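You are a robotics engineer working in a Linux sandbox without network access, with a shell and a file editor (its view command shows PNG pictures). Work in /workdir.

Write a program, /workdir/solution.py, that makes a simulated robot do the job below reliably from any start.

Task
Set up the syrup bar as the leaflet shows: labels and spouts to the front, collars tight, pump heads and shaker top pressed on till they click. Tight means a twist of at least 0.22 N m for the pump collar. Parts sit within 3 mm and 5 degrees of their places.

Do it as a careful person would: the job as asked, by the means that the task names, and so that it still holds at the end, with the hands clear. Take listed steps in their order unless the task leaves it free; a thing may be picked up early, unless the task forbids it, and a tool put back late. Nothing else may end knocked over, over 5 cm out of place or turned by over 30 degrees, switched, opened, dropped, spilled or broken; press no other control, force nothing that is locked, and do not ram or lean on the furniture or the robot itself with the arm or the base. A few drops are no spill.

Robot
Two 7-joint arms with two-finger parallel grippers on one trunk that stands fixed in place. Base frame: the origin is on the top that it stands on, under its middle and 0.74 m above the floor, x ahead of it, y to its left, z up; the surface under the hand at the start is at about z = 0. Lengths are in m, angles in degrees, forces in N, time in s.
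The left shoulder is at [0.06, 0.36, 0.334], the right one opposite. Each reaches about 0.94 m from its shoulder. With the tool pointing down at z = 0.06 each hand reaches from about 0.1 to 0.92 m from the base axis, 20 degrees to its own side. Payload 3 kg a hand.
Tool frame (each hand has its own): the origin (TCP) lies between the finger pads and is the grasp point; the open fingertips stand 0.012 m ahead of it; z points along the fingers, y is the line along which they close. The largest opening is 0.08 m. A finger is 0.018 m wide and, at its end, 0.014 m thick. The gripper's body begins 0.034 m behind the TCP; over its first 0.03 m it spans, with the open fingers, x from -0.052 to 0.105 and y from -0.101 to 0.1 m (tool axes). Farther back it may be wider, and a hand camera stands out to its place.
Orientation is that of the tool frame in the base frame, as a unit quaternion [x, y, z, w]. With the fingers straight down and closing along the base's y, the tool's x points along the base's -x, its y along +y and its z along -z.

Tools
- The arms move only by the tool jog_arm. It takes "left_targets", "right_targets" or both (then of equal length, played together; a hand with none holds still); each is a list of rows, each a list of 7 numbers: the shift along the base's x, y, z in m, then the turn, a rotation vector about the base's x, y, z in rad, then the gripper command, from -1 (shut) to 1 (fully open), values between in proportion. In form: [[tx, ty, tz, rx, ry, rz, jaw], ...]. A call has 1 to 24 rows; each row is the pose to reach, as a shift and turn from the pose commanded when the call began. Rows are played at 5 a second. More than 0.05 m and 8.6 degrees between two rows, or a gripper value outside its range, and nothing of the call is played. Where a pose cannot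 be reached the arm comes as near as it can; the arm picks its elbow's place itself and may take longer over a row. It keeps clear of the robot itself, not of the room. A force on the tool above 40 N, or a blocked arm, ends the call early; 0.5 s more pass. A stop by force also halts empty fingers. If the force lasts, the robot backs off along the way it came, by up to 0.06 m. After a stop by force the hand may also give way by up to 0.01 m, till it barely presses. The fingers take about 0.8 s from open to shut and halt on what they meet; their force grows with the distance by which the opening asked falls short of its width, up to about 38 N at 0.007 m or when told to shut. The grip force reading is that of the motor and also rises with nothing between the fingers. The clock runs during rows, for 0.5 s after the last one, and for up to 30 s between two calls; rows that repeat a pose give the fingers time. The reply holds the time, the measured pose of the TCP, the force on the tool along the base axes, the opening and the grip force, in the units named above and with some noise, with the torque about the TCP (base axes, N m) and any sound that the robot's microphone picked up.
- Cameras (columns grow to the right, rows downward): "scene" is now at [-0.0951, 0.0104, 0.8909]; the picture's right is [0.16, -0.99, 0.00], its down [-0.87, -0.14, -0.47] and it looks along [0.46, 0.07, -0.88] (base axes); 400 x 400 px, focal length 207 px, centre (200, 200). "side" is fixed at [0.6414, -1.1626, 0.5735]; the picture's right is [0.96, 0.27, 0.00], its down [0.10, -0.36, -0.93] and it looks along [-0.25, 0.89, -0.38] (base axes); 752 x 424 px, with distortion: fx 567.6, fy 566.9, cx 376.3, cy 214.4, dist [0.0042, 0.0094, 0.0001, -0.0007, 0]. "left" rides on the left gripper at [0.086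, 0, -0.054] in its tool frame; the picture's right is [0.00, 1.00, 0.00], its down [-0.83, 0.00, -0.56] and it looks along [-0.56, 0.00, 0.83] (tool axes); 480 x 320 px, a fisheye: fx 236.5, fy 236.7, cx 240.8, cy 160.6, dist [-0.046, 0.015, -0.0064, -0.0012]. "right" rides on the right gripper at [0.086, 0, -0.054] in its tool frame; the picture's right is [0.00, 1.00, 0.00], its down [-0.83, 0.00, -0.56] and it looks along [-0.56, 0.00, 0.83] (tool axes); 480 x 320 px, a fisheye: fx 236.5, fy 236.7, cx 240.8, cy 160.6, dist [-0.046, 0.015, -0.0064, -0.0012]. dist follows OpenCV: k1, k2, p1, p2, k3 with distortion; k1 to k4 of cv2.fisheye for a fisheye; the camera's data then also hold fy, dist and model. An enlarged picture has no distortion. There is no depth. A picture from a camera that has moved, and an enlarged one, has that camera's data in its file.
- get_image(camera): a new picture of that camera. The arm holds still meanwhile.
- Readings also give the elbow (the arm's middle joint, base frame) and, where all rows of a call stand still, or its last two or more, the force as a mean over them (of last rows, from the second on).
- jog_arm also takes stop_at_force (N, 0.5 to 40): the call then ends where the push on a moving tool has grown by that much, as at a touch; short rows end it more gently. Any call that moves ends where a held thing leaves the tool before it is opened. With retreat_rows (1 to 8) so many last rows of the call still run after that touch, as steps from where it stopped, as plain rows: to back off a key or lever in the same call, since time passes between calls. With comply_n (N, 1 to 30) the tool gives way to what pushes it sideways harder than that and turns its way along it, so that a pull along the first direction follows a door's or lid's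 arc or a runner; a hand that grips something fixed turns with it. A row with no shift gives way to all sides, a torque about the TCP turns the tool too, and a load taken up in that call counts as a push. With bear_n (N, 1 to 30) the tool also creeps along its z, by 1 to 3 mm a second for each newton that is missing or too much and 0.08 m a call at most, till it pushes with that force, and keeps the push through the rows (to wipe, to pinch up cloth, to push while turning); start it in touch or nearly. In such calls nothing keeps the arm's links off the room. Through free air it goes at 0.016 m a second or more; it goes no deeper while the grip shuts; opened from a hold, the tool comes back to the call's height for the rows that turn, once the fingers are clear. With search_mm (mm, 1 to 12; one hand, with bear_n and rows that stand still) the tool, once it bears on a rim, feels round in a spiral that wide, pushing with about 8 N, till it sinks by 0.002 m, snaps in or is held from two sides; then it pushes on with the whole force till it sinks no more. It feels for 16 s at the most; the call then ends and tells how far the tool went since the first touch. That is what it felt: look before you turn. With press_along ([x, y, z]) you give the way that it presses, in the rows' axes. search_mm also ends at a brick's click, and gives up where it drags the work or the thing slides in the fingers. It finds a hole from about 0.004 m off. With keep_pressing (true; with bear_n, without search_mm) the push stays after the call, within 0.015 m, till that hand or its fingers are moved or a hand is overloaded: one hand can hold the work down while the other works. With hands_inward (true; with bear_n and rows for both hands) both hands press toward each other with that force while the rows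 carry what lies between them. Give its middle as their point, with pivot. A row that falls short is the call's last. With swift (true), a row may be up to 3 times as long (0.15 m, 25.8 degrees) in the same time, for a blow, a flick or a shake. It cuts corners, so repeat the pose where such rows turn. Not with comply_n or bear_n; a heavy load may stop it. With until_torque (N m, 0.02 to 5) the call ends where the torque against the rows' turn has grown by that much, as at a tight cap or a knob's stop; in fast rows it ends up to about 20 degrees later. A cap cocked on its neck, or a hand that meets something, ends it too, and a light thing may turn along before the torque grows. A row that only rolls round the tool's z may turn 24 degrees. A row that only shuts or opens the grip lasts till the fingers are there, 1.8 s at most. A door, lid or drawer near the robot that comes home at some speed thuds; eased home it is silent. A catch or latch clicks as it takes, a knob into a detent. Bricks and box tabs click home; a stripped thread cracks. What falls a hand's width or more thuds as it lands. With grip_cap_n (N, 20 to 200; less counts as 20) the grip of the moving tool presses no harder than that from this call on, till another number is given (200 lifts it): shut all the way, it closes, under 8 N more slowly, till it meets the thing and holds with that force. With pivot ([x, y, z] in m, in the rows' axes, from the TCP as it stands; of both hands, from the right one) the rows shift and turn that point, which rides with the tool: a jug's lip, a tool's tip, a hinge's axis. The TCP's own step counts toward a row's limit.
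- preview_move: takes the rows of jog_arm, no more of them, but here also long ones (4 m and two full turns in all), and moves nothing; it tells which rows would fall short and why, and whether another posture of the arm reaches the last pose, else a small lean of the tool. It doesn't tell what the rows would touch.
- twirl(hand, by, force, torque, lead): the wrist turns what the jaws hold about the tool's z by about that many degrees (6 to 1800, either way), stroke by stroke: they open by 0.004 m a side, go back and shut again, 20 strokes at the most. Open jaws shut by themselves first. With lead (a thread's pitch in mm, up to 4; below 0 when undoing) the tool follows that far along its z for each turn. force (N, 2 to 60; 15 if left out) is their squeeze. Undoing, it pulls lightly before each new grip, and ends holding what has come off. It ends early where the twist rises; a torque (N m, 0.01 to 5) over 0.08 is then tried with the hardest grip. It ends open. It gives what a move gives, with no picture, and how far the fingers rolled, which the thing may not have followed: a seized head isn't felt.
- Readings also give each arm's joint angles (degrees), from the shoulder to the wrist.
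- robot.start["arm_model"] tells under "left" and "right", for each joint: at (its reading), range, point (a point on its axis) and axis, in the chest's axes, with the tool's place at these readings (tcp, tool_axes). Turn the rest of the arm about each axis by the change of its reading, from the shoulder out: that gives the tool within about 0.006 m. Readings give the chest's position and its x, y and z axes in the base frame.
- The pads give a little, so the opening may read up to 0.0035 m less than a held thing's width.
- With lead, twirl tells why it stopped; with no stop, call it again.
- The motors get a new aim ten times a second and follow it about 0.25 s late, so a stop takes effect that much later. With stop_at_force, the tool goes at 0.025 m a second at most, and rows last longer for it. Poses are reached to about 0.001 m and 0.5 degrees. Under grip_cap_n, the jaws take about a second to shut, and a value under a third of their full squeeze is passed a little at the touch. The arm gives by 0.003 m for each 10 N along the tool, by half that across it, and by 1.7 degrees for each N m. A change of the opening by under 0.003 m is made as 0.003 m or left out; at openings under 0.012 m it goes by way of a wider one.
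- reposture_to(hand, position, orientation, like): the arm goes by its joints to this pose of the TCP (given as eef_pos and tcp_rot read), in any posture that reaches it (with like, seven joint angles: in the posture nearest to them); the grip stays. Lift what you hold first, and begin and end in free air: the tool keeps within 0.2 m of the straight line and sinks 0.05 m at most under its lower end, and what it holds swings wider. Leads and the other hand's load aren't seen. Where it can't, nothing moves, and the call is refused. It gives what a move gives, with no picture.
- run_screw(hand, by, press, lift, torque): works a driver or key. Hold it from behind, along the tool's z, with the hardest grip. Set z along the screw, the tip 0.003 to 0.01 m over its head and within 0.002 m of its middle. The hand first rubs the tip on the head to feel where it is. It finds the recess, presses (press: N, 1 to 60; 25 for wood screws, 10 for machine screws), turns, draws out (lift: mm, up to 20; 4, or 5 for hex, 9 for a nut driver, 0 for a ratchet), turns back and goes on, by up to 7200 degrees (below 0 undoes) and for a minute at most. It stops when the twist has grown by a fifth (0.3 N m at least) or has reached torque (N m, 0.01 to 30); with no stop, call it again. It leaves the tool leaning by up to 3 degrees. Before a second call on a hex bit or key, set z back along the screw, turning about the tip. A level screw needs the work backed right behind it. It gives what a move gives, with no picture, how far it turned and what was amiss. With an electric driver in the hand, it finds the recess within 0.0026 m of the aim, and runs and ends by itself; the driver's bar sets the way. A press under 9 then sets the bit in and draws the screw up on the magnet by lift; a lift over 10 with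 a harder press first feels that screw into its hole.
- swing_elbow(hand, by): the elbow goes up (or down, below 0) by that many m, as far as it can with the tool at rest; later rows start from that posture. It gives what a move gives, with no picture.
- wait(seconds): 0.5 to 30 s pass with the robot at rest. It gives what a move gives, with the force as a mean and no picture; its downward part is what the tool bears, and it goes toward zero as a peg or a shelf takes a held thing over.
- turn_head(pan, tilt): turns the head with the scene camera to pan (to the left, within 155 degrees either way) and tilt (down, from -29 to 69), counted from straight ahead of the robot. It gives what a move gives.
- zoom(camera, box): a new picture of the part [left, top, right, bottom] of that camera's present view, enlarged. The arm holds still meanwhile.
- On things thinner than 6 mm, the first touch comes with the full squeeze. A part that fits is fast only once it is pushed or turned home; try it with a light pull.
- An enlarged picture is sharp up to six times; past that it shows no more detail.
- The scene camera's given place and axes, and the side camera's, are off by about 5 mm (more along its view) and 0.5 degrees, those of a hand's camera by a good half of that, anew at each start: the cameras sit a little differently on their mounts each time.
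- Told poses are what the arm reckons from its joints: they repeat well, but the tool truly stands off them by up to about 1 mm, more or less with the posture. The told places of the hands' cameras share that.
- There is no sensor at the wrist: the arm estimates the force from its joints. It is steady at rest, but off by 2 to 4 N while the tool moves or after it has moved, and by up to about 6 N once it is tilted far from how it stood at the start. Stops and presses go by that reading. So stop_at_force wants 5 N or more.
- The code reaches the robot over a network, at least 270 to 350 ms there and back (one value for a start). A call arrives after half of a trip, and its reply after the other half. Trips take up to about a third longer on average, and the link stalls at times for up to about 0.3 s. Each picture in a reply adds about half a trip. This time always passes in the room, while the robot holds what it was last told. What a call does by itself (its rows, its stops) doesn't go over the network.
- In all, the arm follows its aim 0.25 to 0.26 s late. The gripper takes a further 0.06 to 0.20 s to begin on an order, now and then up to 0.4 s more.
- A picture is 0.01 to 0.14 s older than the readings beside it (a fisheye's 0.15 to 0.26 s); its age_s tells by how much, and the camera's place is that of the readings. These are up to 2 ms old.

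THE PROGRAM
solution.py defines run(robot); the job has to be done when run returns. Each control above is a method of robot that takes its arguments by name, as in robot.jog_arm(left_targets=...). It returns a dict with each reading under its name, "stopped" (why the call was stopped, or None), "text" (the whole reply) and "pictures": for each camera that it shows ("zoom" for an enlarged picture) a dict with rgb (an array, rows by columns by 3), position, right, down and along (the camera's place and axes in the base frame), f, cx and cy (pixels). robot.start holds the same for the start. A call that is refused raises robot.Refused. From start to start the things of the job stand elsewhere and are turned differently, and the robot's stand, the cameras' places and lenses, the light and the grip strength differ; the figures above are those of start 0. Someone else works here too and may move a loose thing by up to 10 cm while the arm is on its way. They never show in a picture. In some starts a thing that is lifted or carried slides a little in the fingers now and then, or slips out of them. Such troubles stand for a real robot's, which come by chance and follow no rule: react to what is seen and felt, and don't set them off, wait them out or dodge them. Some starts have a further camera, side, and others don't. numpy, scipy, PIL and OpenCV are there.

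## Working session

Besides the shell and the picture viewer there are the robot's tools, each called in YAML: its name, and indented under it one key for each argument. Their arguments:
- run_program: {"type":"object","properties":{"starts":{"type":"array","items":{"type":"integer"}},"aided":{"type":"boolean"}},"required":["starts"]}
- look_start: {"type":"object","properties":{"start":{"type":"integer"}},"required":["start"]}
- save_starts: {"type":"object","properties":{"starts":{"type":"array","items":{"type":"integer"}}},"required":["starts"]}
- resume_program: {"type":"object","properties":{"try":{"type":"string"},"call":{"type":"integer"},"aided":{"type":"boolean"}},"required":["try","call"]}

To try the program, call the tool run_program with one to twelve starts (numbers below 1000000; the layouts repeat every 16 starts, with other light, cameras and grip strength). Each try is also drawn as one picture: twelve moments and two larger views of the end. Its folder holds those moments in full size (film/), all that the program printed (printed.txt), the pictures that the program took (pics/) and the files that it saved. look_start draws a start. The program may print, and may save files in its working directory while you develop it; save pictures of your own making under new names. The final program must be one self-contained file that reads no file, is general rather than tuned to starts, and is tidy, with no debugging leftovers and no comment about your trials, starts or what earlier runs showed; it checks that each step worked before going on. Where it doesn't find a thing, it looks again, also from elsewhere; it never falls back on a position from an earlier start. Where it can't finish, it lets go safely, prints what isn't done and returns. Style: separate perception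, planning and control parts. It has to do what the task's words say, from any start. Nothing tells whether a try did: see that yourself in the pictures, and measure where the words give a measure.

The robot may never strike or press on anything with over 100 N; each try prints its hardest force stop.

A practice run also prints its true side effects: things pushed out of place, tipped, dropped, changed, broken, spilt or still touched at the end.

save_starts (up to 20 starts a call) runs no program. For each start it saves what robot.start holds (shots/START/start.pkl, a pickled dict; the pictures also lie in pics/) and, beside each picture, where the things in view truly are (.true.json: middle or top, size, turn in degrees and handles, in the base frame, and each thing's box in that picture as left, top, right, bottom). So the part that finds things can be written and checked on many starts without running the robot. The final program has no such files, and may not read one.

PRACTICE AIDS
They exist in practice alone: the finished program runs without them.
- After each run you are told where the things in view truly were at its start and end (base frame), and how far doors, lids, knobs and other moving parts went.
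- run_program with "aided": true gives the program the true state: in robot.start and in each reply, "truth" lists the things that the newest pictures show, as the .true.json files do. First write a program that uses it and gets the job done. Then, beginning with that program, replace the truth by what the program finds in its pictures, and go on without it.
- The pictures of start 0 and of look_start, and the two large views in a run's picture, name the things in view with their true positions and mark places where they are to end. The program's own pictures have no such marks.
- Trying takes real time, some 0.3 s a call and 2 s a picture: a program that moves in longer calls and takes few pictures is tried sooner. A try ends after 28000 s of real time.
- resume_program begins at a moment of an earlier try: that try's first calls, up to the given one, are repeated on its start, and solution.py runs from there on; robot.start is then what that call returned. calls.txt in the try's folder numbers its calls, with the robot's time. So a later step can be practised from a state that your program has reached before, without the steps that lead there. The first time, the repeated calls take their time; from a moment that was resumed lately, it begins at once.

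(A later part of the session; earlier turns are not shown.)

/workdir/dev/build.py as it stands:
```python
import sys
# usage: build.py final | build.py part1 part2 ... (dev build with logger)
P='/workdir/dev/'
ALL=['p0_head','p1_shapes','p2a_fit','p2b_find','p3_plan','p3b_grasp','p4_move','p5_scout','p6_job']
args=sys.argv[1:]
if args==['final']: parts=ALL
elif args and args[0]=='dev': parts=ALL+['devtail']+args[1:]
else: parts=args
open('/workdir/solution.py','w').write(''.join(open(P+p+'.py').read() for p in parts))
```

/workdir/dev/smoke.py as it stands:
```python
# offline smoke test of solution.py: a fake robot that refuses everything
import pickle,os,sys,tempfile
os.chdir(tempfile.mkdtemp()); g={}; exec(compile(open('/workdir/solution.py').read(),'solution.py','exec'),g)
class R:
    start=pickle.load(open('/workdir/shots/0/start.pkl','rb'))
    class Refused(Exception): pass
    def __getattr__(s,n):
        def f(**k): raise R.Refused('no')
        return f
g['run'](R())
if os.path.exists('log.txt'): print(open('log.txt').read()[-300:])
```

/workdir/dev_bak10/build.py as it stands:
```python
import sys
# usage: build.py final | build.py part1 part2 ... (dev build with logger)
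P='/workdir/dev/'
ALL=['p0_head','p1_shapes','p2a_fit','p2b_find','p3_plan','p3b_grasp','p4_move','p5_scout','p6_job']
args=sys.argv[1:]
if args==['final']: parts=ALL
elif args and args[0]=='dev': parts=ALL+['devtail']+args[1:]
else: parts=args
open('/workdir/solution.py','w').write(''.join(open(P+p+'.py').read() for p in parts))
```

```bash
cd /workdir; ls; ls runs | tail -5; wc -l dev/p*.py
```

```text
__pycache__
dev
dev_bak1
dev_bak10
dev_bak2
dev_bak3
dev_bak4
dev_bak5
dev_bak6
dev_bak7
dev_bak8
dev_bak9
pics
runs
shots
solution.py
start0
v
038_start168
038_start172
038_start173
038_start174
038_start175
   131 dev/p0_head.py
   226 dev/p1_shapes.py
   318 dev/p2a_fit.py
   167 dev/p2b_find.py
   310 dev/p3_plan.py
   379 dev/p3b_grasp.py
   156 dev/p4_move.py
   348 dev/p5_scout.py
   432 dev/p6_job.py
  2467 total
```

```bash
cd /workdir; cp -r dev dev_bak11; python3 dev/build.py dev; export OMP_NUM_THREADS=1 OPENBLAS_NUM_THREADS=1; python3 dev/smoke.py; cat dev/p0_head.py dev/p4_move.py
```

```text
Stopped: the table could not be surveyed.
Not done, or not confirmed: drip trough, cake batter flask, chocolate flask, raspberry flask, mint flask, pump of the cake batter flask, pump of the chocolate flask, pump of the raspberry flask, pump of the mint flask, collar of the cake batter flask, collar of the chocolate flask, collar of the raspberry flask, collar of the mint flask, head of the cake batter flask, head of the chocolate flask, head of the raspberry flask, head of the mint flask, sprinkle shaker, shaker top.
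f the mint flask, collar of the cake batter flask, collar of the chocolate flask, collar of the raspberry flask, collar of the mint flask, head of the cake batter flask, head of the chocolate flask, head of the raspberry flask, head of the mint flask, sprinkle shaker, shaker top.
REAL 0 cpu 1 MB 97

"""Sets up the syrup bar as its leaflet shows.

The file has four parts: the shapes of the things, perception (finding things and measuring their
poses in pictures), planning (arm postures and collision-free ways) and control (moves, skills and
the order of the job). Lengths are in metres and angles in radians unless a name says otherwise.
"""
from contextlib import suppress
from dataclasses import dataclass, field, replace
from functools import cached_property, partial

import cv2
import numpy as np
from scipy import ndimage
from scipy.sparse import csr_matrix
from scipy.sparse.csgraph import dijkstra
from scipy.spatial import cKDTree
from scipy.spatial.transform import Rotation

HANDS = ("left", "right")
OTHER = {"left": "right", "right": "left"}
UP = np.array([0.0, 0.0, 1.0])
DEG = np.pi / 180


class Trouble(Exception):
    """A step did not go as it should."""


def pose(position=(0, 0, 0), rotation=None):
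    T = np.eye(4)
    T[:3, 3] = position
    if rotation is not None:
        T[:3, :3] = rotation
    return T


def turn(axis, angle):
    return Rotation.from_euler(axis, angle).as_matrix()


def upright(x, y, z=0.0, yaw=0.0):
    return pose((x, y, z), turn("z", yaw))


def shifted(T, shift):
    return pose(T[:3, 3] + shift, T[:3, :3])


def raised(T, height):
    return shifted(T, height * UP)


def backed(T, distance):
    return shifted(T, -distance * T[:3, 2])


def inverse(T):
    return pose(-T[:3, :3].T @ T[:3, 3], T[:3, :3].T)


def apply(T, points):
    return np.asarray(points) @ T[:3, :3].T + T[:3, 3]


def yaw_of(T):
    return np.arctan2(T[1, 0] - T[0, 1], T[0, 0] + T[1, 1])


def lean_of(T):
    return np.arccos(np.clip(T[2, 2], -1, 1))


def wrap(angle, period=2 * np.pi):
    return (angle + period / 2) % period - period / 2


def unit(v):
    return v / (np.linalg.norm(v, axis=-1, keepdims=True) + 1e-12)


def rotation_between(A, B):
    """The rotation vector, in base axes, that takes pose A's axes to pose B's."""
    return Rotation.from_matrix(B[:3, :3] @ A[:3, :3].T).as_rotvec()


def apart(A, B):
    return np.linalg.norm(A[:2, 3] - B[:2, 3])


def tool_pose(position, heading, tilt=0.0):
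    """Fingers down, the hand camera looking toward `heading`; `tilt` leans the fingers that way too."""
    return pose(position, turn("z", heading) @ turn("y", np.pi - tilt))


@dataclass
class Solid:
    """A box, or with `radius` a box rounded in plan (an upright cylinder if it has no width)."""
    frame: np.ndarray
    half: tuple
    radius: float = 0.0

    def moved(self, T):
        return Solid(T @ self.frame, self.half, self.radius)


def box(x, y, z):
    bounds = np.array([x, y, z], float)
    return Solid(pose(bounds.mean(1)), tuple(np.diff(bounds)[:, 0] / 2))


def cylinder(radius, z, x=0.0, y=0.0):
    return Solid(pose((x, y, np.mean(z))), (0.0, 0.0, (z[1] - z[0]) / 2), radius)


def moved(solids, T):
    return [solid.moved(T) for solid in solids]


def distances(solids, points):
    """Signed distances from points (..., 3) to each solid: (..., len(solids))."""
    frames = np.array([s.frame for s in solids], np.float32)
    axes = frames[:, :3, :3].transpose(1, 2, 0).reshape(3, -1)
    origins = np.einsum("sij,si->js", frames[:, :3, :3], frames[:, :3, 3])
    halves, radii = np.float32([s.half for s in solids]).T, np.float32([s.radius for s in solids])
    flat = np.asarray(points, np.float32).reshape(-1, 3)
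    out = np.empty((len(flat), len(solids)), np.float32)
    for k in range(0, len(flat), 2000):
        x, y, z = np.moveaxis(np.abs((flat[k:k + 2000] @ axes).reshape(-1, 3, len(solids)) - origins) - halves, 1, 0)
        plan = np.hypot(np.maximum(x, 0), np.maximum(y, 0)) + np.minimum(np.maximum(x, y), 0) - radii
        out[k:k + 2000] = np.hypot(np.maximum(plan, 0), np.maximum(z, 0)) + np.minimum(np.maximum(plan, z), 0)
    return out.reshape(np.shape(points)[:-1] + (len(solids),))


# ======================================================================================================
# Control, part 1: moves and pictures
# ======================================================================================================

GIVE = 0.0006


class Refusal(Trouble):
    """The robot would not make a move, and stands as it stood."""


class Body:
    """The arms and grippers, with their latest readings, the poses and openings last asked of them, and what was heard."""

    def __init__(self, robot):
        self.robot, self.readings = robot, robot.start
        self.arms = {hand: Arm(hand, robot.start["arm_model"][hand]) for hand in HANDS}
        self.jaws = {hand: 0.08 for hand in HANDS}
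        self.aims = {hand: self.tool(hand) for hand in HANDS}
        self.sounds = []

    def call(self, name, **arguments):
        try:
            reply = getattr(self.robot, name)(**arguments)
        except self.robot.Refused as refusal:
            raise Refusal(f"{name} was refused: {refusal}") from None
        if "left_eef_pos" in reply:
            self.readings = reply
        self.sounds += [line for line in reply["text"].splitlines() if line.startswith("heard")]
        return reply

    def tool(self, hand):
        return pose(self.readings[hand + "_eef_pos"], Rotation.from_quat(self.readings[hand + "_tcp_rot"]).as_matrix())

    def posture(self, hand):
        return self.arms[hand].from_readings(self.readings[hand + "_joint angles"])

    def is_at(self, hand, posture):
        return (np.abs(self.posture(hand) - posture).max() < 15 * DEG
                and np.abs(self.tool(hand) - self.arms[hand].tool(posture)).max() < 0.02)

    def width(self, hand):
        return self.readings[hand + "_width"]

    def jog(self, hand, steps, **options):
        """Plays rows of shifts and turns, with the jaws as they were last told."""
        rows = [[*map(float, step), self.jaws[hand] / 0.04 - 1] for step in steps]
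        reply = self.call("jog_arm", **{hand + "_targets": rows}, **options)
        aim, last = self.aims[hand], np.array(rows[-1])
        aim = pose(aim[:3, 3] + last[:3], Rotation.from_rotvec(last[3:6]).as_matrix() @ aim[:3, :3])
        strayed = reply["stopped"] or "bear_n" in options or np.linalg.norm(aim[:3, 3] - self.tool(hand)[:3, 3]) > 0.003
        self.aims[hand] = self.tool(hand) if strayed else aim
        return reply

    def move(self, hand, T, stride=0.02, **options):
        """Goes straight to T in rows no longer than `stride`. Returns whether it got there unhindered."""
        aim = self.aims[hand]
        change = np.r_[T[:3, 3] - aim[:3, 3], rotation_between(aim, T)]
        count = min(24, int(max(np.linalg.norm(change[:3]) / stride, np.linalg.norm(change[3:]) / (7.7 * DEG))) + 1)
        reply = self.jog(hand, np.arange(1, count + 1)[:, None] / count * change, **options)
        return not reply["stopped"] and np.linalg.norm(T[:3, 3] - self.tool(hand)[:3, 3]) < 0.008

    def glide(self, hand, T, stride=0.02, **options):
        """Goes straight to T through what ought to be free air."""
        if not self.move(hand, T, stride, **options):
            raise Trouble("the hand did not get through")

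    def settle(self, hand, T, tolerance=0.0004, angle=0.5 * DEG):
        """Corrects what is left between the tool and T. The joints stick a little, so it goes by halves."""
        for _ in range(5):
            here = self.tool(hand)
            error = np.r_[T[:3, 3] - here[:3, 3], rotation_between(here, T)]
            if np.linalg.norm(error[:3] * [1, 1, 0.4]) < tolerance and np.linalg.norm(error[3:]) < angle:
                return
            self.jog(hand, [0.6 * error])

    def push_down(self, hand, travel, force):
        """Goes down slowly by `travel` and by what the arm then gives, or till it presses with the force."""
        self.move(hand, raised(self.aims[hand], -travel - 0.003 - GIVE * force), 0.002, stop_at_force=force)

    def feel_for_hole(self, hand, force=12):
        self.jog(hand, np.zeros((3, 6)), bear_n=force, search_mm=4, press_along=[0, 0, -1])

    def twirl(self, hand, **arguments):
        reply = self.call("twirl", hand=hand, **arguments)
        self.aims[hand], self.jaws[hand] = self.tool(hand), self.width(hand)
        return reply

    def heard(self, *sounds):
        return any(sound in line for line in self.sounds for sound in sounds)

    def grip(self, hand, opening):
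        self.jaws[hand] = opening
        self.jog(hand, np.zeros((1, 6)))

    def reposture(self, hand, q):
        """Moves the joints straight to the posture. Returns whether the robot made that move."""
        arm, T = self.arms[hand], self.arms[hand].tool(q)
        for _ in range(3):
            with suppress(Refusal):
                reply = self.call("reposture_to", hand=hand, position=T[:3, 3].tolist(), like=arm.to_readings(q).tolist(),
                                  orientation=Rotation.from_matrix(T[:3, :3]).as_quat().tolist())
                self.aims[hand] = self.tool(hand) if reply["stopped"] else T
                if reply["stopped"]:
                    raise Trouble(f"the arm stopped on its way: {reply['stopped']}")
                return True
        return False

    def hand_shadow(self, hand):
        """Solids that stand for a hand's palm and fingers in the view of its own camera."""
        solids, inner = [box(span(0, 0.02), span(0, 0.1), (-0.1, -0.034))], self.width(hand) / 2
        for side in (-1, 1):
            solids += [box(span(0, 0.0095), sorted((side * inner, side * (inner + 0.016))), (-0.009, 0.012)),
                       box(span(0, 0.0115), sorted((side * (inner + 0.002), side * (inner + 0.027))), (-0.04, -0.009))]
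        return moved(solids, self.tool(hand))

    def shadow(self, camera):
        """Solids that stand for the parts of the robot that may be in a camera's view."""
        arms = [solid for hand in HANDS for solid in arm_shadow(self.arms[hand], self.posture(hand), 5 if hand == camera else 8)]
        return HEAD_POST[:2] + arms + (self.hand_shadow(camera) if camera in HANDS else [])


class Cameras:
    """Takes pictures, with what is known of the cameras' mounts and of what stands in their view."""

    def __init__(self, body, room):
        self.body, self.room = body, room
        self.mounts = {camera: np.eye(4) for camera in (*HANDS, "scene")}
        self.lenses = {camera: Picture(body.readings["pictures"][camera], camera) for camera in self.mounts}

    def picture(self, data, camera, without=()):
        return Picture(data, camera, self.mounts[camera], self.body.shadow(camera) + self.room.blockers(without))

    def zoom(self, camera, low, high):
        return self.body.call("zoom", camera=camera, box=[int(v) for v in (*low, *high)])["pictures"]["zoom"]

    def overview(self, without=()):
        """The whole table in one picture, put together from enlarged tiles of the scene camera's view."""
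        lens = self.lenses["scene"]
        side, middle = int(min(0.47 * lens.focal[0], lens.size[0] / 4)), lens.size // 2
        tiles = [[self.zoom("scene", middle + side * np.array([i, j]), middle + side * np.array([i + 1, j + 1]))
                  for i in range(-2, 2)] for j in (-1, 0)]
        rgb = np.vstack([np.hstack([tile["rgb"] for tile in row]) for row in tiles])
        return self.picture({**tiles[0][0], "rgb": rgb}, "scene", without)

    def closeup(self, hand, points, margin, without=()):
        """An enlarged picture from a hand's camera that shows the points and a margin round them."""
        lens = self.lenses[hand]
        lens.pose = self.body.tool(hand) @ CAMERA_ON_TOOL @ self.mounts[hand]
        uv = lens.project(points)
        pixels = margin * lens.focal[0] / np.linalg.norm(points - lens.eye, axis=1, keepdims=True)
        low, high = (np.clip(corner, (70, 5), lens.size - (70, 5)) for corner in ((uv - pixels).min(0), (uv + pixels).max(0)))
        spare = np.maximum(60 - (high - low), 0) / 2
        return self.picture(self.zoom(hand, np.maximum(low - spare, 0), np.minimum(high + spare, lens.size)), hand, without)
```

```bash
cd /workdir; cat dev/p6_job.py
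```

```text
# ======================================================================================================
# Control, part 3: handling the parts
# ======================================================================================================

THREAD_TRAVEL, THREAD_DEGREES, COLLAR_TORQUE = 0.0065, 730, 0.4
PRESSES = (22, 33)


class Hands:
    """The skills. `retreats` holds for each hand the pose in free air that it goes back to when a step fails."""

    def __init__(self, body, room, planner, mover, scout):
        self.body, self.room, self.planner, self.mover, self.scout = body, room, planner, mover, scout
        self.loads, self.retreats = mover.loads, {}

    def straddle(self, load, picks):
        """Brings the open jaws round the thing. Returns the hand. The reach counts as failed till a grasp follows."""
        body, thing, hand, planned = self.body, load.thing, picks[0].hand, load.thing.pose
        if thing.shape is TROUGH:
            self.scout.look_at(thing, [hand])
        reach = self.mover.go(picks)
        body.grip(hand, load.hold.opening)

        def grasp():
            if load.hold.round:
                return shifted(reach.path[1], thing.pose[:3, 3] - planned[:3, 3])
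            return thing.pose @ inverse(planned) @ reach.path[1]

        self.scout.inspect(hand, thing)
        if np.linalg.norm(rotation_between(grasp(), reach.path[1])) > 25 * DEG:
            raise Trouble(f"the {thing.shape.name} is turned another way")
        self.retreats[hand] = backed(grasp(), STANDOFF)
        self.planner.failed.append(reach)
        body.glide(hand, backed(grasp(), STANDOFF - 0.02))
        body.glide(hand, grasp(), stop_at_force=10)
        self.scout.inspect(hand, thing, 0.003, 2 * DEG)
        if thing.shape is TROUGH:
            self.scout.check_ends(thing)
        body.settle(hand, grasp(), 0.0006)
        if np.linalg.norm(body.tool(hand)[:3, 3] - grasp()[:3, 3]) > 0.003:
            raise Trouble(f"the hand does not get near enough to the {thing.shape.name}")
        return hand

    def grasp(self, hand, load):
        thing = load.thing
        held = load.held if any(load.hold.skews) else inverse(self.body.tool(hand)) @ thing.pose
        spin = yaw_of(inverse(held) @ load.held)
        held = held @ upright(0, 0, 0, spin - wrap(spin, thing.shape.symmetry or 1e-6))
        self.body.grip(hand, 0.0)
        if not load.hold.fits(self.body.width(hand)):
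            self.body.grip(hand, load.hold.opening)
            raise self.scout.missing(thing) if thing.fell else Trouble(f"the jaws did not close on the {thing.shape.name}")
        jolted = thing.shape is TROUGH or load.hold is not HOLDS[thing.shape.kind]
        self.loads[hand] = replace(load, held=held, source=self.body.tool(hand) @ held, jolted=jolted)
        thing.carrier, thing.fell = None, isinstance(thing.shape, Fallen)

    def pick(self, load, picks):
        """Takes the thing and lifts it. Returns the hand."""
        hand = self.straddle(load, picks)
        self.grasp(hand, load)
        self.planner.failed.pop()
        self.retreats[hand] = raised(self.body.aims[hand], load.hold.lift)
        self.body.glide(hand, self.retreats[hand], 0.015)
        del self.retreats[hand]
        self.check_hold(hand)
        return hand

    def holds(self, hand):
        return self.loads[hand].hold.fits(self.body.width(hand))

    def check_hold(self, hand):
        if not self.holds(hand):
            raise Trouble(f"the {self.loads[hand].thing.shape.name} slipped in the fingers")

    def seating(self, hand, target):
        """The tool pose that puts the held part at the target; a round one may keep its turn."""
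        load = self.loads[hand]
        if load.hold.round:
            target = pose(target[:3, 3], turn("z", yaw_of(self.body.tool(hand) @ load.held @ inverse(target))) @ target[:3, :3])
        return target @ load.grip

    def carry(self, hand, targets, height):
        """Takes the held part to this height above one of the targets, and returns that one."""
        reach = self.mover.go(self.planner.placings(hand, self.loads[hand], targets, height))
        self.retreats[hand] = reach.path[0]
        self.check_hold(hand)
        return reach.path[1] @ self.loads[hand].held

    def bring(self, hand, site):
        """Brings the held part to just above its site. Returns the tool pose that seats it."""
        self.carry(hand, site.targets, site.looks[0])
        if site.base.shape is not STAND:
            self.scout.look_past_load(hand, site.base.thing)
        for height, lower in zip(site.looks, site.looks[1:] + (site.entry + 0.003,)):
            self.scout.inspect_load(hand, site)
            seated = self.seating(hand, site.pose)
            self.body.glide(hand, raised(seated, height))
            self.retreats[hand] = raised(seated, site.looks[0])
            self.body.glide(hand, raised(seated, lower), stop_at_force=8)
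        self.body.settle(hand, raised(seated, lower), 0.0004, 0.2 * DEG if site.shape is TROUGH else 0.6 * DEG)
        return seated

    def above(self, hand, T):
        return self.body.tool(hand)[2, 3] - T[2, 3]

    def push(self, hand, seated, force):
        self.body.push_down(hand, self.above(hand, seated), force)
        self.check_hold(hand)

    def clicked(self):
        return self.body.heard("snap", "click")

    def lower(self, hand, seated, rest, caught):
        """Lowers the held part into a hole or onto a pin as far as a light push takes it."""
        self.body.sounds.clear()
        self.push(hand, seated, 7)
        if self.above(hand, seated) > rest + 0.0015:
            self.push(hand, seated, 11)
        if self.above(hand, seated) > caught and not self.clicked():
            self.body.feel_for_hole(hand)
        if self.above(hand, seated) > caught and not self.clicked():
            raise Trouble(f"the {self.loads[hand].thing.shape.name} does not go in")

    def press(self, hand, site, seated):
        """Presses the held part down on its site. Returns whether it clicked."""
        for force in PRESSES:
            if not self.clicked():
                self.push(hand, seated, force)
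        if not self.clicked() and self.above(hand, seated) > site.rest / 2:
            raise Trouble(f"the {site.shape.name} does not go home")
        return self.clicked()

    def press_by_fingertips(self, site):
        """Presses once more on the part that sits at the site. Returns whether it clicked."""
        body, lid = self.body, site.pose[:3, 3] + (site.shape.points[:, 2].max() + 0.012) * UP
        paths = [[tool_pose(lid + height * UP, heading) for height in (STANDOFF, 0.0)] for heading in SPINS]
        reach = self.mover.go(cheapest_first(reach for hand in HANDS for reach in self.planner.reaches(hand, paths, 0.0, self.room.pile(site.base.thing))))
        hand, self.retreats[reach.hand] = reach.hand, reach.path[0]
        body.grip(hand, 0.002)
        body.move(hand, raised(reach.path[1], site.entry + 0.003), stop_at_force=8)
        body.sounds.clear()
        for force in PRESSES:
            if not self.clicked():
                body.push_down(hand, self.above(hand, reach.path[1]), force)
        self.withdraw(hand)
        body.grip(hand, 0.06)
        return self.clicked()

    def screw(self, hand, site):
        """Turns the collar between the open jaws down its thread. Returns whether it became tight. One that jams long
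        before the thread's end is turned back and started anew."""
        body, lowest, turned = self.body, site.pose[2, 3] + 0.0205, 0
        for _ in range(5):
            to_go = THREAD_TRAVEL * np.clip(1 - turned / THREAD_DEGREES, 0, 1)
            body.move(hand, raised(body.aims[hand], lowest + to_go + 0.0015 - body.tool(hand)[2, 3]), stop_at_force=8)
            reply = body.twirl(hand, by=900, force=22, torque=COLLAR_TORQUE, lead=float(max(0.2, 400 * (to_go + 0.0015))))
            turned += abs(reply["fingers rolled"])
            if "torque asked for" in (reply["stopped"] or ""):
                if turned > 0.7 * THREAD_DEGREES:
                    return True
                body.twirl(hand, by=-float(turned + 90), force=30, torque=2 * COLLAR_TORQUE, lead=-1000 * THREAD_TRAVEL * 360 / THREAD_DEGREES)
                turned = 0
        return False

    def straighten(self, hand, site):
        """Turns the head between the open jaws on its pump till its spout points to the front."""
        head = site.thing
        for _ in range(3):
            self.scout.inspect(hand, head, 0.003, 15 * DEG)
            if abs(site.twist(head)) < 2.5 * DEG:
                return
            turned = head.pose @ upright(0, 0, 0, site.twist(head))
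            self.body.grip(hand, 0.0)
            self.body.move(hand, turned @ inverse(head.pose) @ self.body.aims[hand])
            self.body.grip(hand, HOLDS[HEAD].opening)
            head.pose = turned

    def let_go(self, hand):
        load = self.loads[hand]
        thing, T = load.thing, self.body.tool(hand) @ load.held
        self.body.grip(hand, load.hold.opening)
        self.loads[hand], self.retreats[hand] = None, backed(self.body.tool(hand), STANDOFF)
        if thing.fell and lean_of(T) > 45 * DEG:
            thing.shape, T = thing.shape.righted, T @ thing.shape.rest
        thing.pose = upright(*T[:3, 3], yaw_of(T))

    def withdraw(self, hand):
        self.body.glide(hand, backed(self.body.aims[hand], STANDOFF))
        del self.retreats[hand]

    def put_by(self, hand, targets=()):
        """Sets the held part down at one of these poses, or else at any free spot or where it came from."""
        load = self.loads[hand]
        thing, height = load.thing, load.hold.lift
        target = self.carry(hand, targets or sum(self.planner.rests(thing), []) + [load.source], height)
        with suppress(Trouble):
            self.scout.inspect_load(hand)
        seated = self.seating(hand, target)
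        self.body.glide(hand, raised(seated, height))
        self.body.move(hand, raised(seated, 0.03 if thing.shape.kind is PUMP else 0.012), stop_at_force=8)
        if thing.fell and thing.shape.kind is not PUMP:
            self.body.move(hand, seated, 0.002, stop_at_force=7)
        else:
            self.lower(hand, seated, 0.02, 0.02)
        self.let_go(hand)
        thing.put_by, thing.carrier = True, self.room.all(RACK)[0] if thing.shape is PUMP else None
        thing.pose[2, 3] = RACKED_Z if thing.carrier else 0.0 if thing.fell else target[2, 3]
        self.withdraw(hand)

    def note_fall(self, hand):
        """Takes the hand's part for lost, somewhere below the hand. A pump that falls over its hole drops back into it."""
        load, self.loads[hand] = self.loads[hand], None
        thing = load.thing
        thing.pose, thing.fell = upright(*self.body.tool(hand)[:2, 3]), True
        if thing.shape is PUMP and apart(thing.pose, load.source) < 0.01:
            thing.pose, thing.carrier = load.source, self.room.all(RACK)[0]
        else:
            self.room.lose(thing)

    def recover(self):
        """After a failed step: notes what has fallen, and brings the hands back into free air. A part that has slid so far
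        that the jaws hold it at another width is to be put by."""
        for hand, load in self.loads.items():
            if load and self.body.width(hand) < load.hold.width / 2:
                self.note_fall(hand)
            elif load:
                load.jolted = True
                if not self.holds(hand):
                    load.hold, load.tries, load.thing.fell = replace(load.hold, width=self.body.width(hand)), 0, True
            if hand in self.retreats:
                self.body.move(hand, self.retreats.pop(hand))

    def give_up(self):
        """Sets down what is still held, on a free spot or else on what lies below, and parks the arms."""
        with suppress(Trouble):
            self.recover()
        for hand in filter(self.loads.get, HANDS):
            with suppress(Trouble):
                self.put_by(hand)
            with suppress(Trouble):
                if self.loads[hand]:
                    self.body.move(hand, raised(self.body.aims[hand], -self.body.tool(hand)[2, 3]), stop_at_force=7)
                    self.let_go(hand)
                    self.withdraw(hand)
        with suppress(Trouble):
            self.mover.park_both()


# ======================================================================================================
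# Control, part 4: the job
# ======================================================================================================

ATTEMPTS, EASY = 10, 8.5


class Job:
    def __init__(self, robot):
        self.body, self.room = Body(robot), Room()
        self.planner = Planner(self.body, self.room)
        self.mover = Mover(self.body, self.planner)
        self.scout = Scout(self.body, self.room, self.planner, self.mover)
        self.hands = Hands(self.body, self.room, self.planner, self.mover, self.scout)
        self.sites = []

    def tidy(self, site):
        """Finds what is lost, and stands up what has fallen over."""
        for kind in [thing.shape.kind for thing in self.room.lost if not thing.carrier]:
            self.scout.find(kind)
        for thing in [thing for thing in self.room.things if thing.shape.kind in FALLEN]:
            for turns in range(6):
                if thing.fell and not thing.carrier:
                    self.scout.identify(thing)
                if isinstance(thing.shape, Fallen) and not (turns < 5 and (self.relay(thing, np.inf) or self.make_way(thing, site))):
                    raise Trouble(f"the {thing.shape.name} has fallen and can't be stood up")

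    def loose(self, site):
        """The parts that could go to the site, the nearest first."""
        self.tidy(site)
        if all(thing.placed for thing in self.room.all(site.shape)):
            self.scout.find(RACK if site.shape is PUMP else site.shape)
        return sorted((thing for thing in self.room.all(site.shape) if not thing.placed), key=lambda thing: apart(thing.pose, site.pose))

    def fetch(self, site):
        """Picks up a part for the site, by way of a free spot where no one grip serves well. Returns the hand."""
        holds = [HOLDS[site.shape]] + (MAKESHIFTS[TROUGH] if site.shape is TROUGH else [])
        for limit in (EASY, 1.5 * EASY, np.inf, np.inf):
            things = self.loose(site)
            if site.shape in FLASKS:
                self.scout.read_label(things[0])
            for thing in things:
                plan = self.planner.transfer(thing, holds, site.targets, site.looks[0], limit)
                if plan:
                    return self.hands.pick(*plan)
            fresh = [thing for thing in things if not thing.put_by and thing.shape is not PUMP]
            if not any(self.relay(thing, limit) for thing in fresh) and limit == np.inf and not self.make_way(things[0], site):
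                self.relay(things[0], limit)
        raise Trouble(f"the {site.shape.name} is out of reach")

    def relay(self, thing, limit, shunned=()):
        """Takes the thing to a free spot, well away from the solids `shunned`. Returns whether there is a way to do so that
        costs less than `limit`."""
        holds = [HOLDS[thing.shape]] + MAKESHIFTS.get(thing.shape, [])
        for targets in self.planner.rests(thing, shunned) if self.planner.within_reach(thing, holds) else ():
            plan = self.planner.transfer(thing, holds, targets, holds[0].lift, limit + 1)
            if plan:
                self.hands.put_by(self.hands.pick(replace(plan[0], tries=0), plan[1]), targets)
                return True
        return False

    def make_way(self, part, site):
        """Puts by the loose thing that is most in the way of taking the part to its site. Returns whether there was one."""
        wanted = moved(part.shape.bulk, part.pose) + moved(part.shape.bulk, site.pose)
        gaps = {thing: distances(wanted, thing.pose[:3, 3]).min() for thing in self.room.things
                if thing.shape in HOLDS and not thing.carrier and thing is not part}
        near = sorted((thing for thing in gaps if gaps[thing] < ELBOW_ROOM), key=lambda thing: gaps[thing] - thing.shape.points[:, 2].max())
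        return any(self.relay(thing, np.inf, wanted) for thing in near)

    def take(self, site):
        """Returns a hand that holds a part for the site."""
        for hand, load in self.hands.loads.items():
            if load and load.tries:
                return hand
            if load:
                self.hands.put_by(hand)
        return self.fetch(site)

    def mount(self, site):
        """Puts a part into the site and makes it fast."""
        hands, hand = self.hands, self.take(site)
        thing = hands.loads[hand].thing
        hands.loads[hand].tries -= 1
        seated = hands.bring(hand, site)
        hands.lower(hand, seated, site.rest, site.caught)
        site.fast = site.shape in (HEAD, TOP) and hands.press(hand, site, seated)
        hands.let_go(hand)
        thing.pose = upright(*site.pose[:3, 3], yaw_of(thing.pose))
        if site.shape not in (COLLAR, HEAD, TOP):
            hands.withdraw(hand)
            self.check(hand, site, thing)
            site.take(thing)
            site.done = True
            return
        site.take(thing)
        if site.shape is COLLAR:
            site.done = hands.screw(hand, site)
        elif site.shape is HEAD:
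            hands.straighten(hand, site)
        hands.withdraw(hand)

    def review(self, site):
        """Looks at a head or a top from above. Presses it again if it has not clicked, and turns a head right."""
        thing, site.done = site.thing, False
        site.fast = site.fast or self.hands.press_by_fingertips(site)
        for _ in range(3):
            self.scout.look_at(thing)
            site.done = site.fast and (site.shape is TOP or abs(site.twist(thing)) < 3.5 * DEG)
            if site.done or not site.fast:
                return
            plan = self.planner.transfer(thing, [HOLDS[HEAD]], site.targets, site.looks[0])
            if not plan:
                raise Trouble("the pump head is out of reach")
            hand = self.hands.straddle(*plan)
            self.hands.straighten(hand, site)
            self.hands.withdraw(hand)

    def check(self, hand, site, thing):
        """Looks whether a part that has been set in stands right; if not, it stays a loose part."""
        try:
            self.scout.inspect(hand, thing, 0.008)
        except Missing:
            self.scout.look_at(thing)
        if thing.shape in FLASKS:
            self.scout.read_label(thing, by_sight=True)
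        turned = thing.shape in FLASKS and abs(site.twist(thing)) > 4.5 * DEG
        if turned or apart(thing.pose, site.pose) > 0.004:
            raise Trouble(f"the {thing.shape.name} does not stand right")

    def miss(self, thing, site):
        """Takes a thing that was not seen for moved, along with its pile. What is on the stand gets a second look
        first, and then a part just set on is taken to have fallen off."""
        if thing.bottom.shape is STAND and self.scout.misses(thing.shape, thing.pose) < 2:
            return
        if thing is site.thing and not site.fast:
            site.vacate()
        if thing.fell:
            thing.carrier = None
        for hand in filter(self.hands.loads.get, HANDS):
            self.hands.put_by(hand)
        self.room.lose(thing.bottom)

    def fill(self, site):
        """Tries till the site has its part, getting over what goes wrong on the way."""
        last = None
        for _ in range(ATTEMPTS):
            try:
                self.hands.recover()
                if isinstance(last, Missing):
                    self.miss(last.thing, site)
                if not site.thing:
                    self.mount(site)
                if site.shape in (HEAD, TOP):
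                    self.review(site)
                return
            except Trouble as trouble:
                print(f"{site.name}: {trouble}")
                last = trouble
        raise Trouble(f"the {site.name} could not be fitted")

    def explore(self):
        for _ in range(3):
            try:
                self.sites = leaflet_steps(self.scout.explore())
                return
            except Trouble as trouble:
                print(f"looking round: {trouble}")
        raise Trouble("the table could not be surveyed")


def run(robot):
    job = Job(robot)
    try:
        job.explore()
        for site in job.sites + [site for site in job.sites if site.shape is HEAD]:
            job.fill(site)
        job.mover.park_both()
    except Trouble as trouble:
        print(f"Stopped: {trouble}.")
        job.hands.give_up()
    undone = [site.name for site in job.sites or leaflet_steps(None) if not site.done]
    print(f"Not done, or not confirmed: {', '.join(undone)}." if undone else "The syrup bar is set up.")
```

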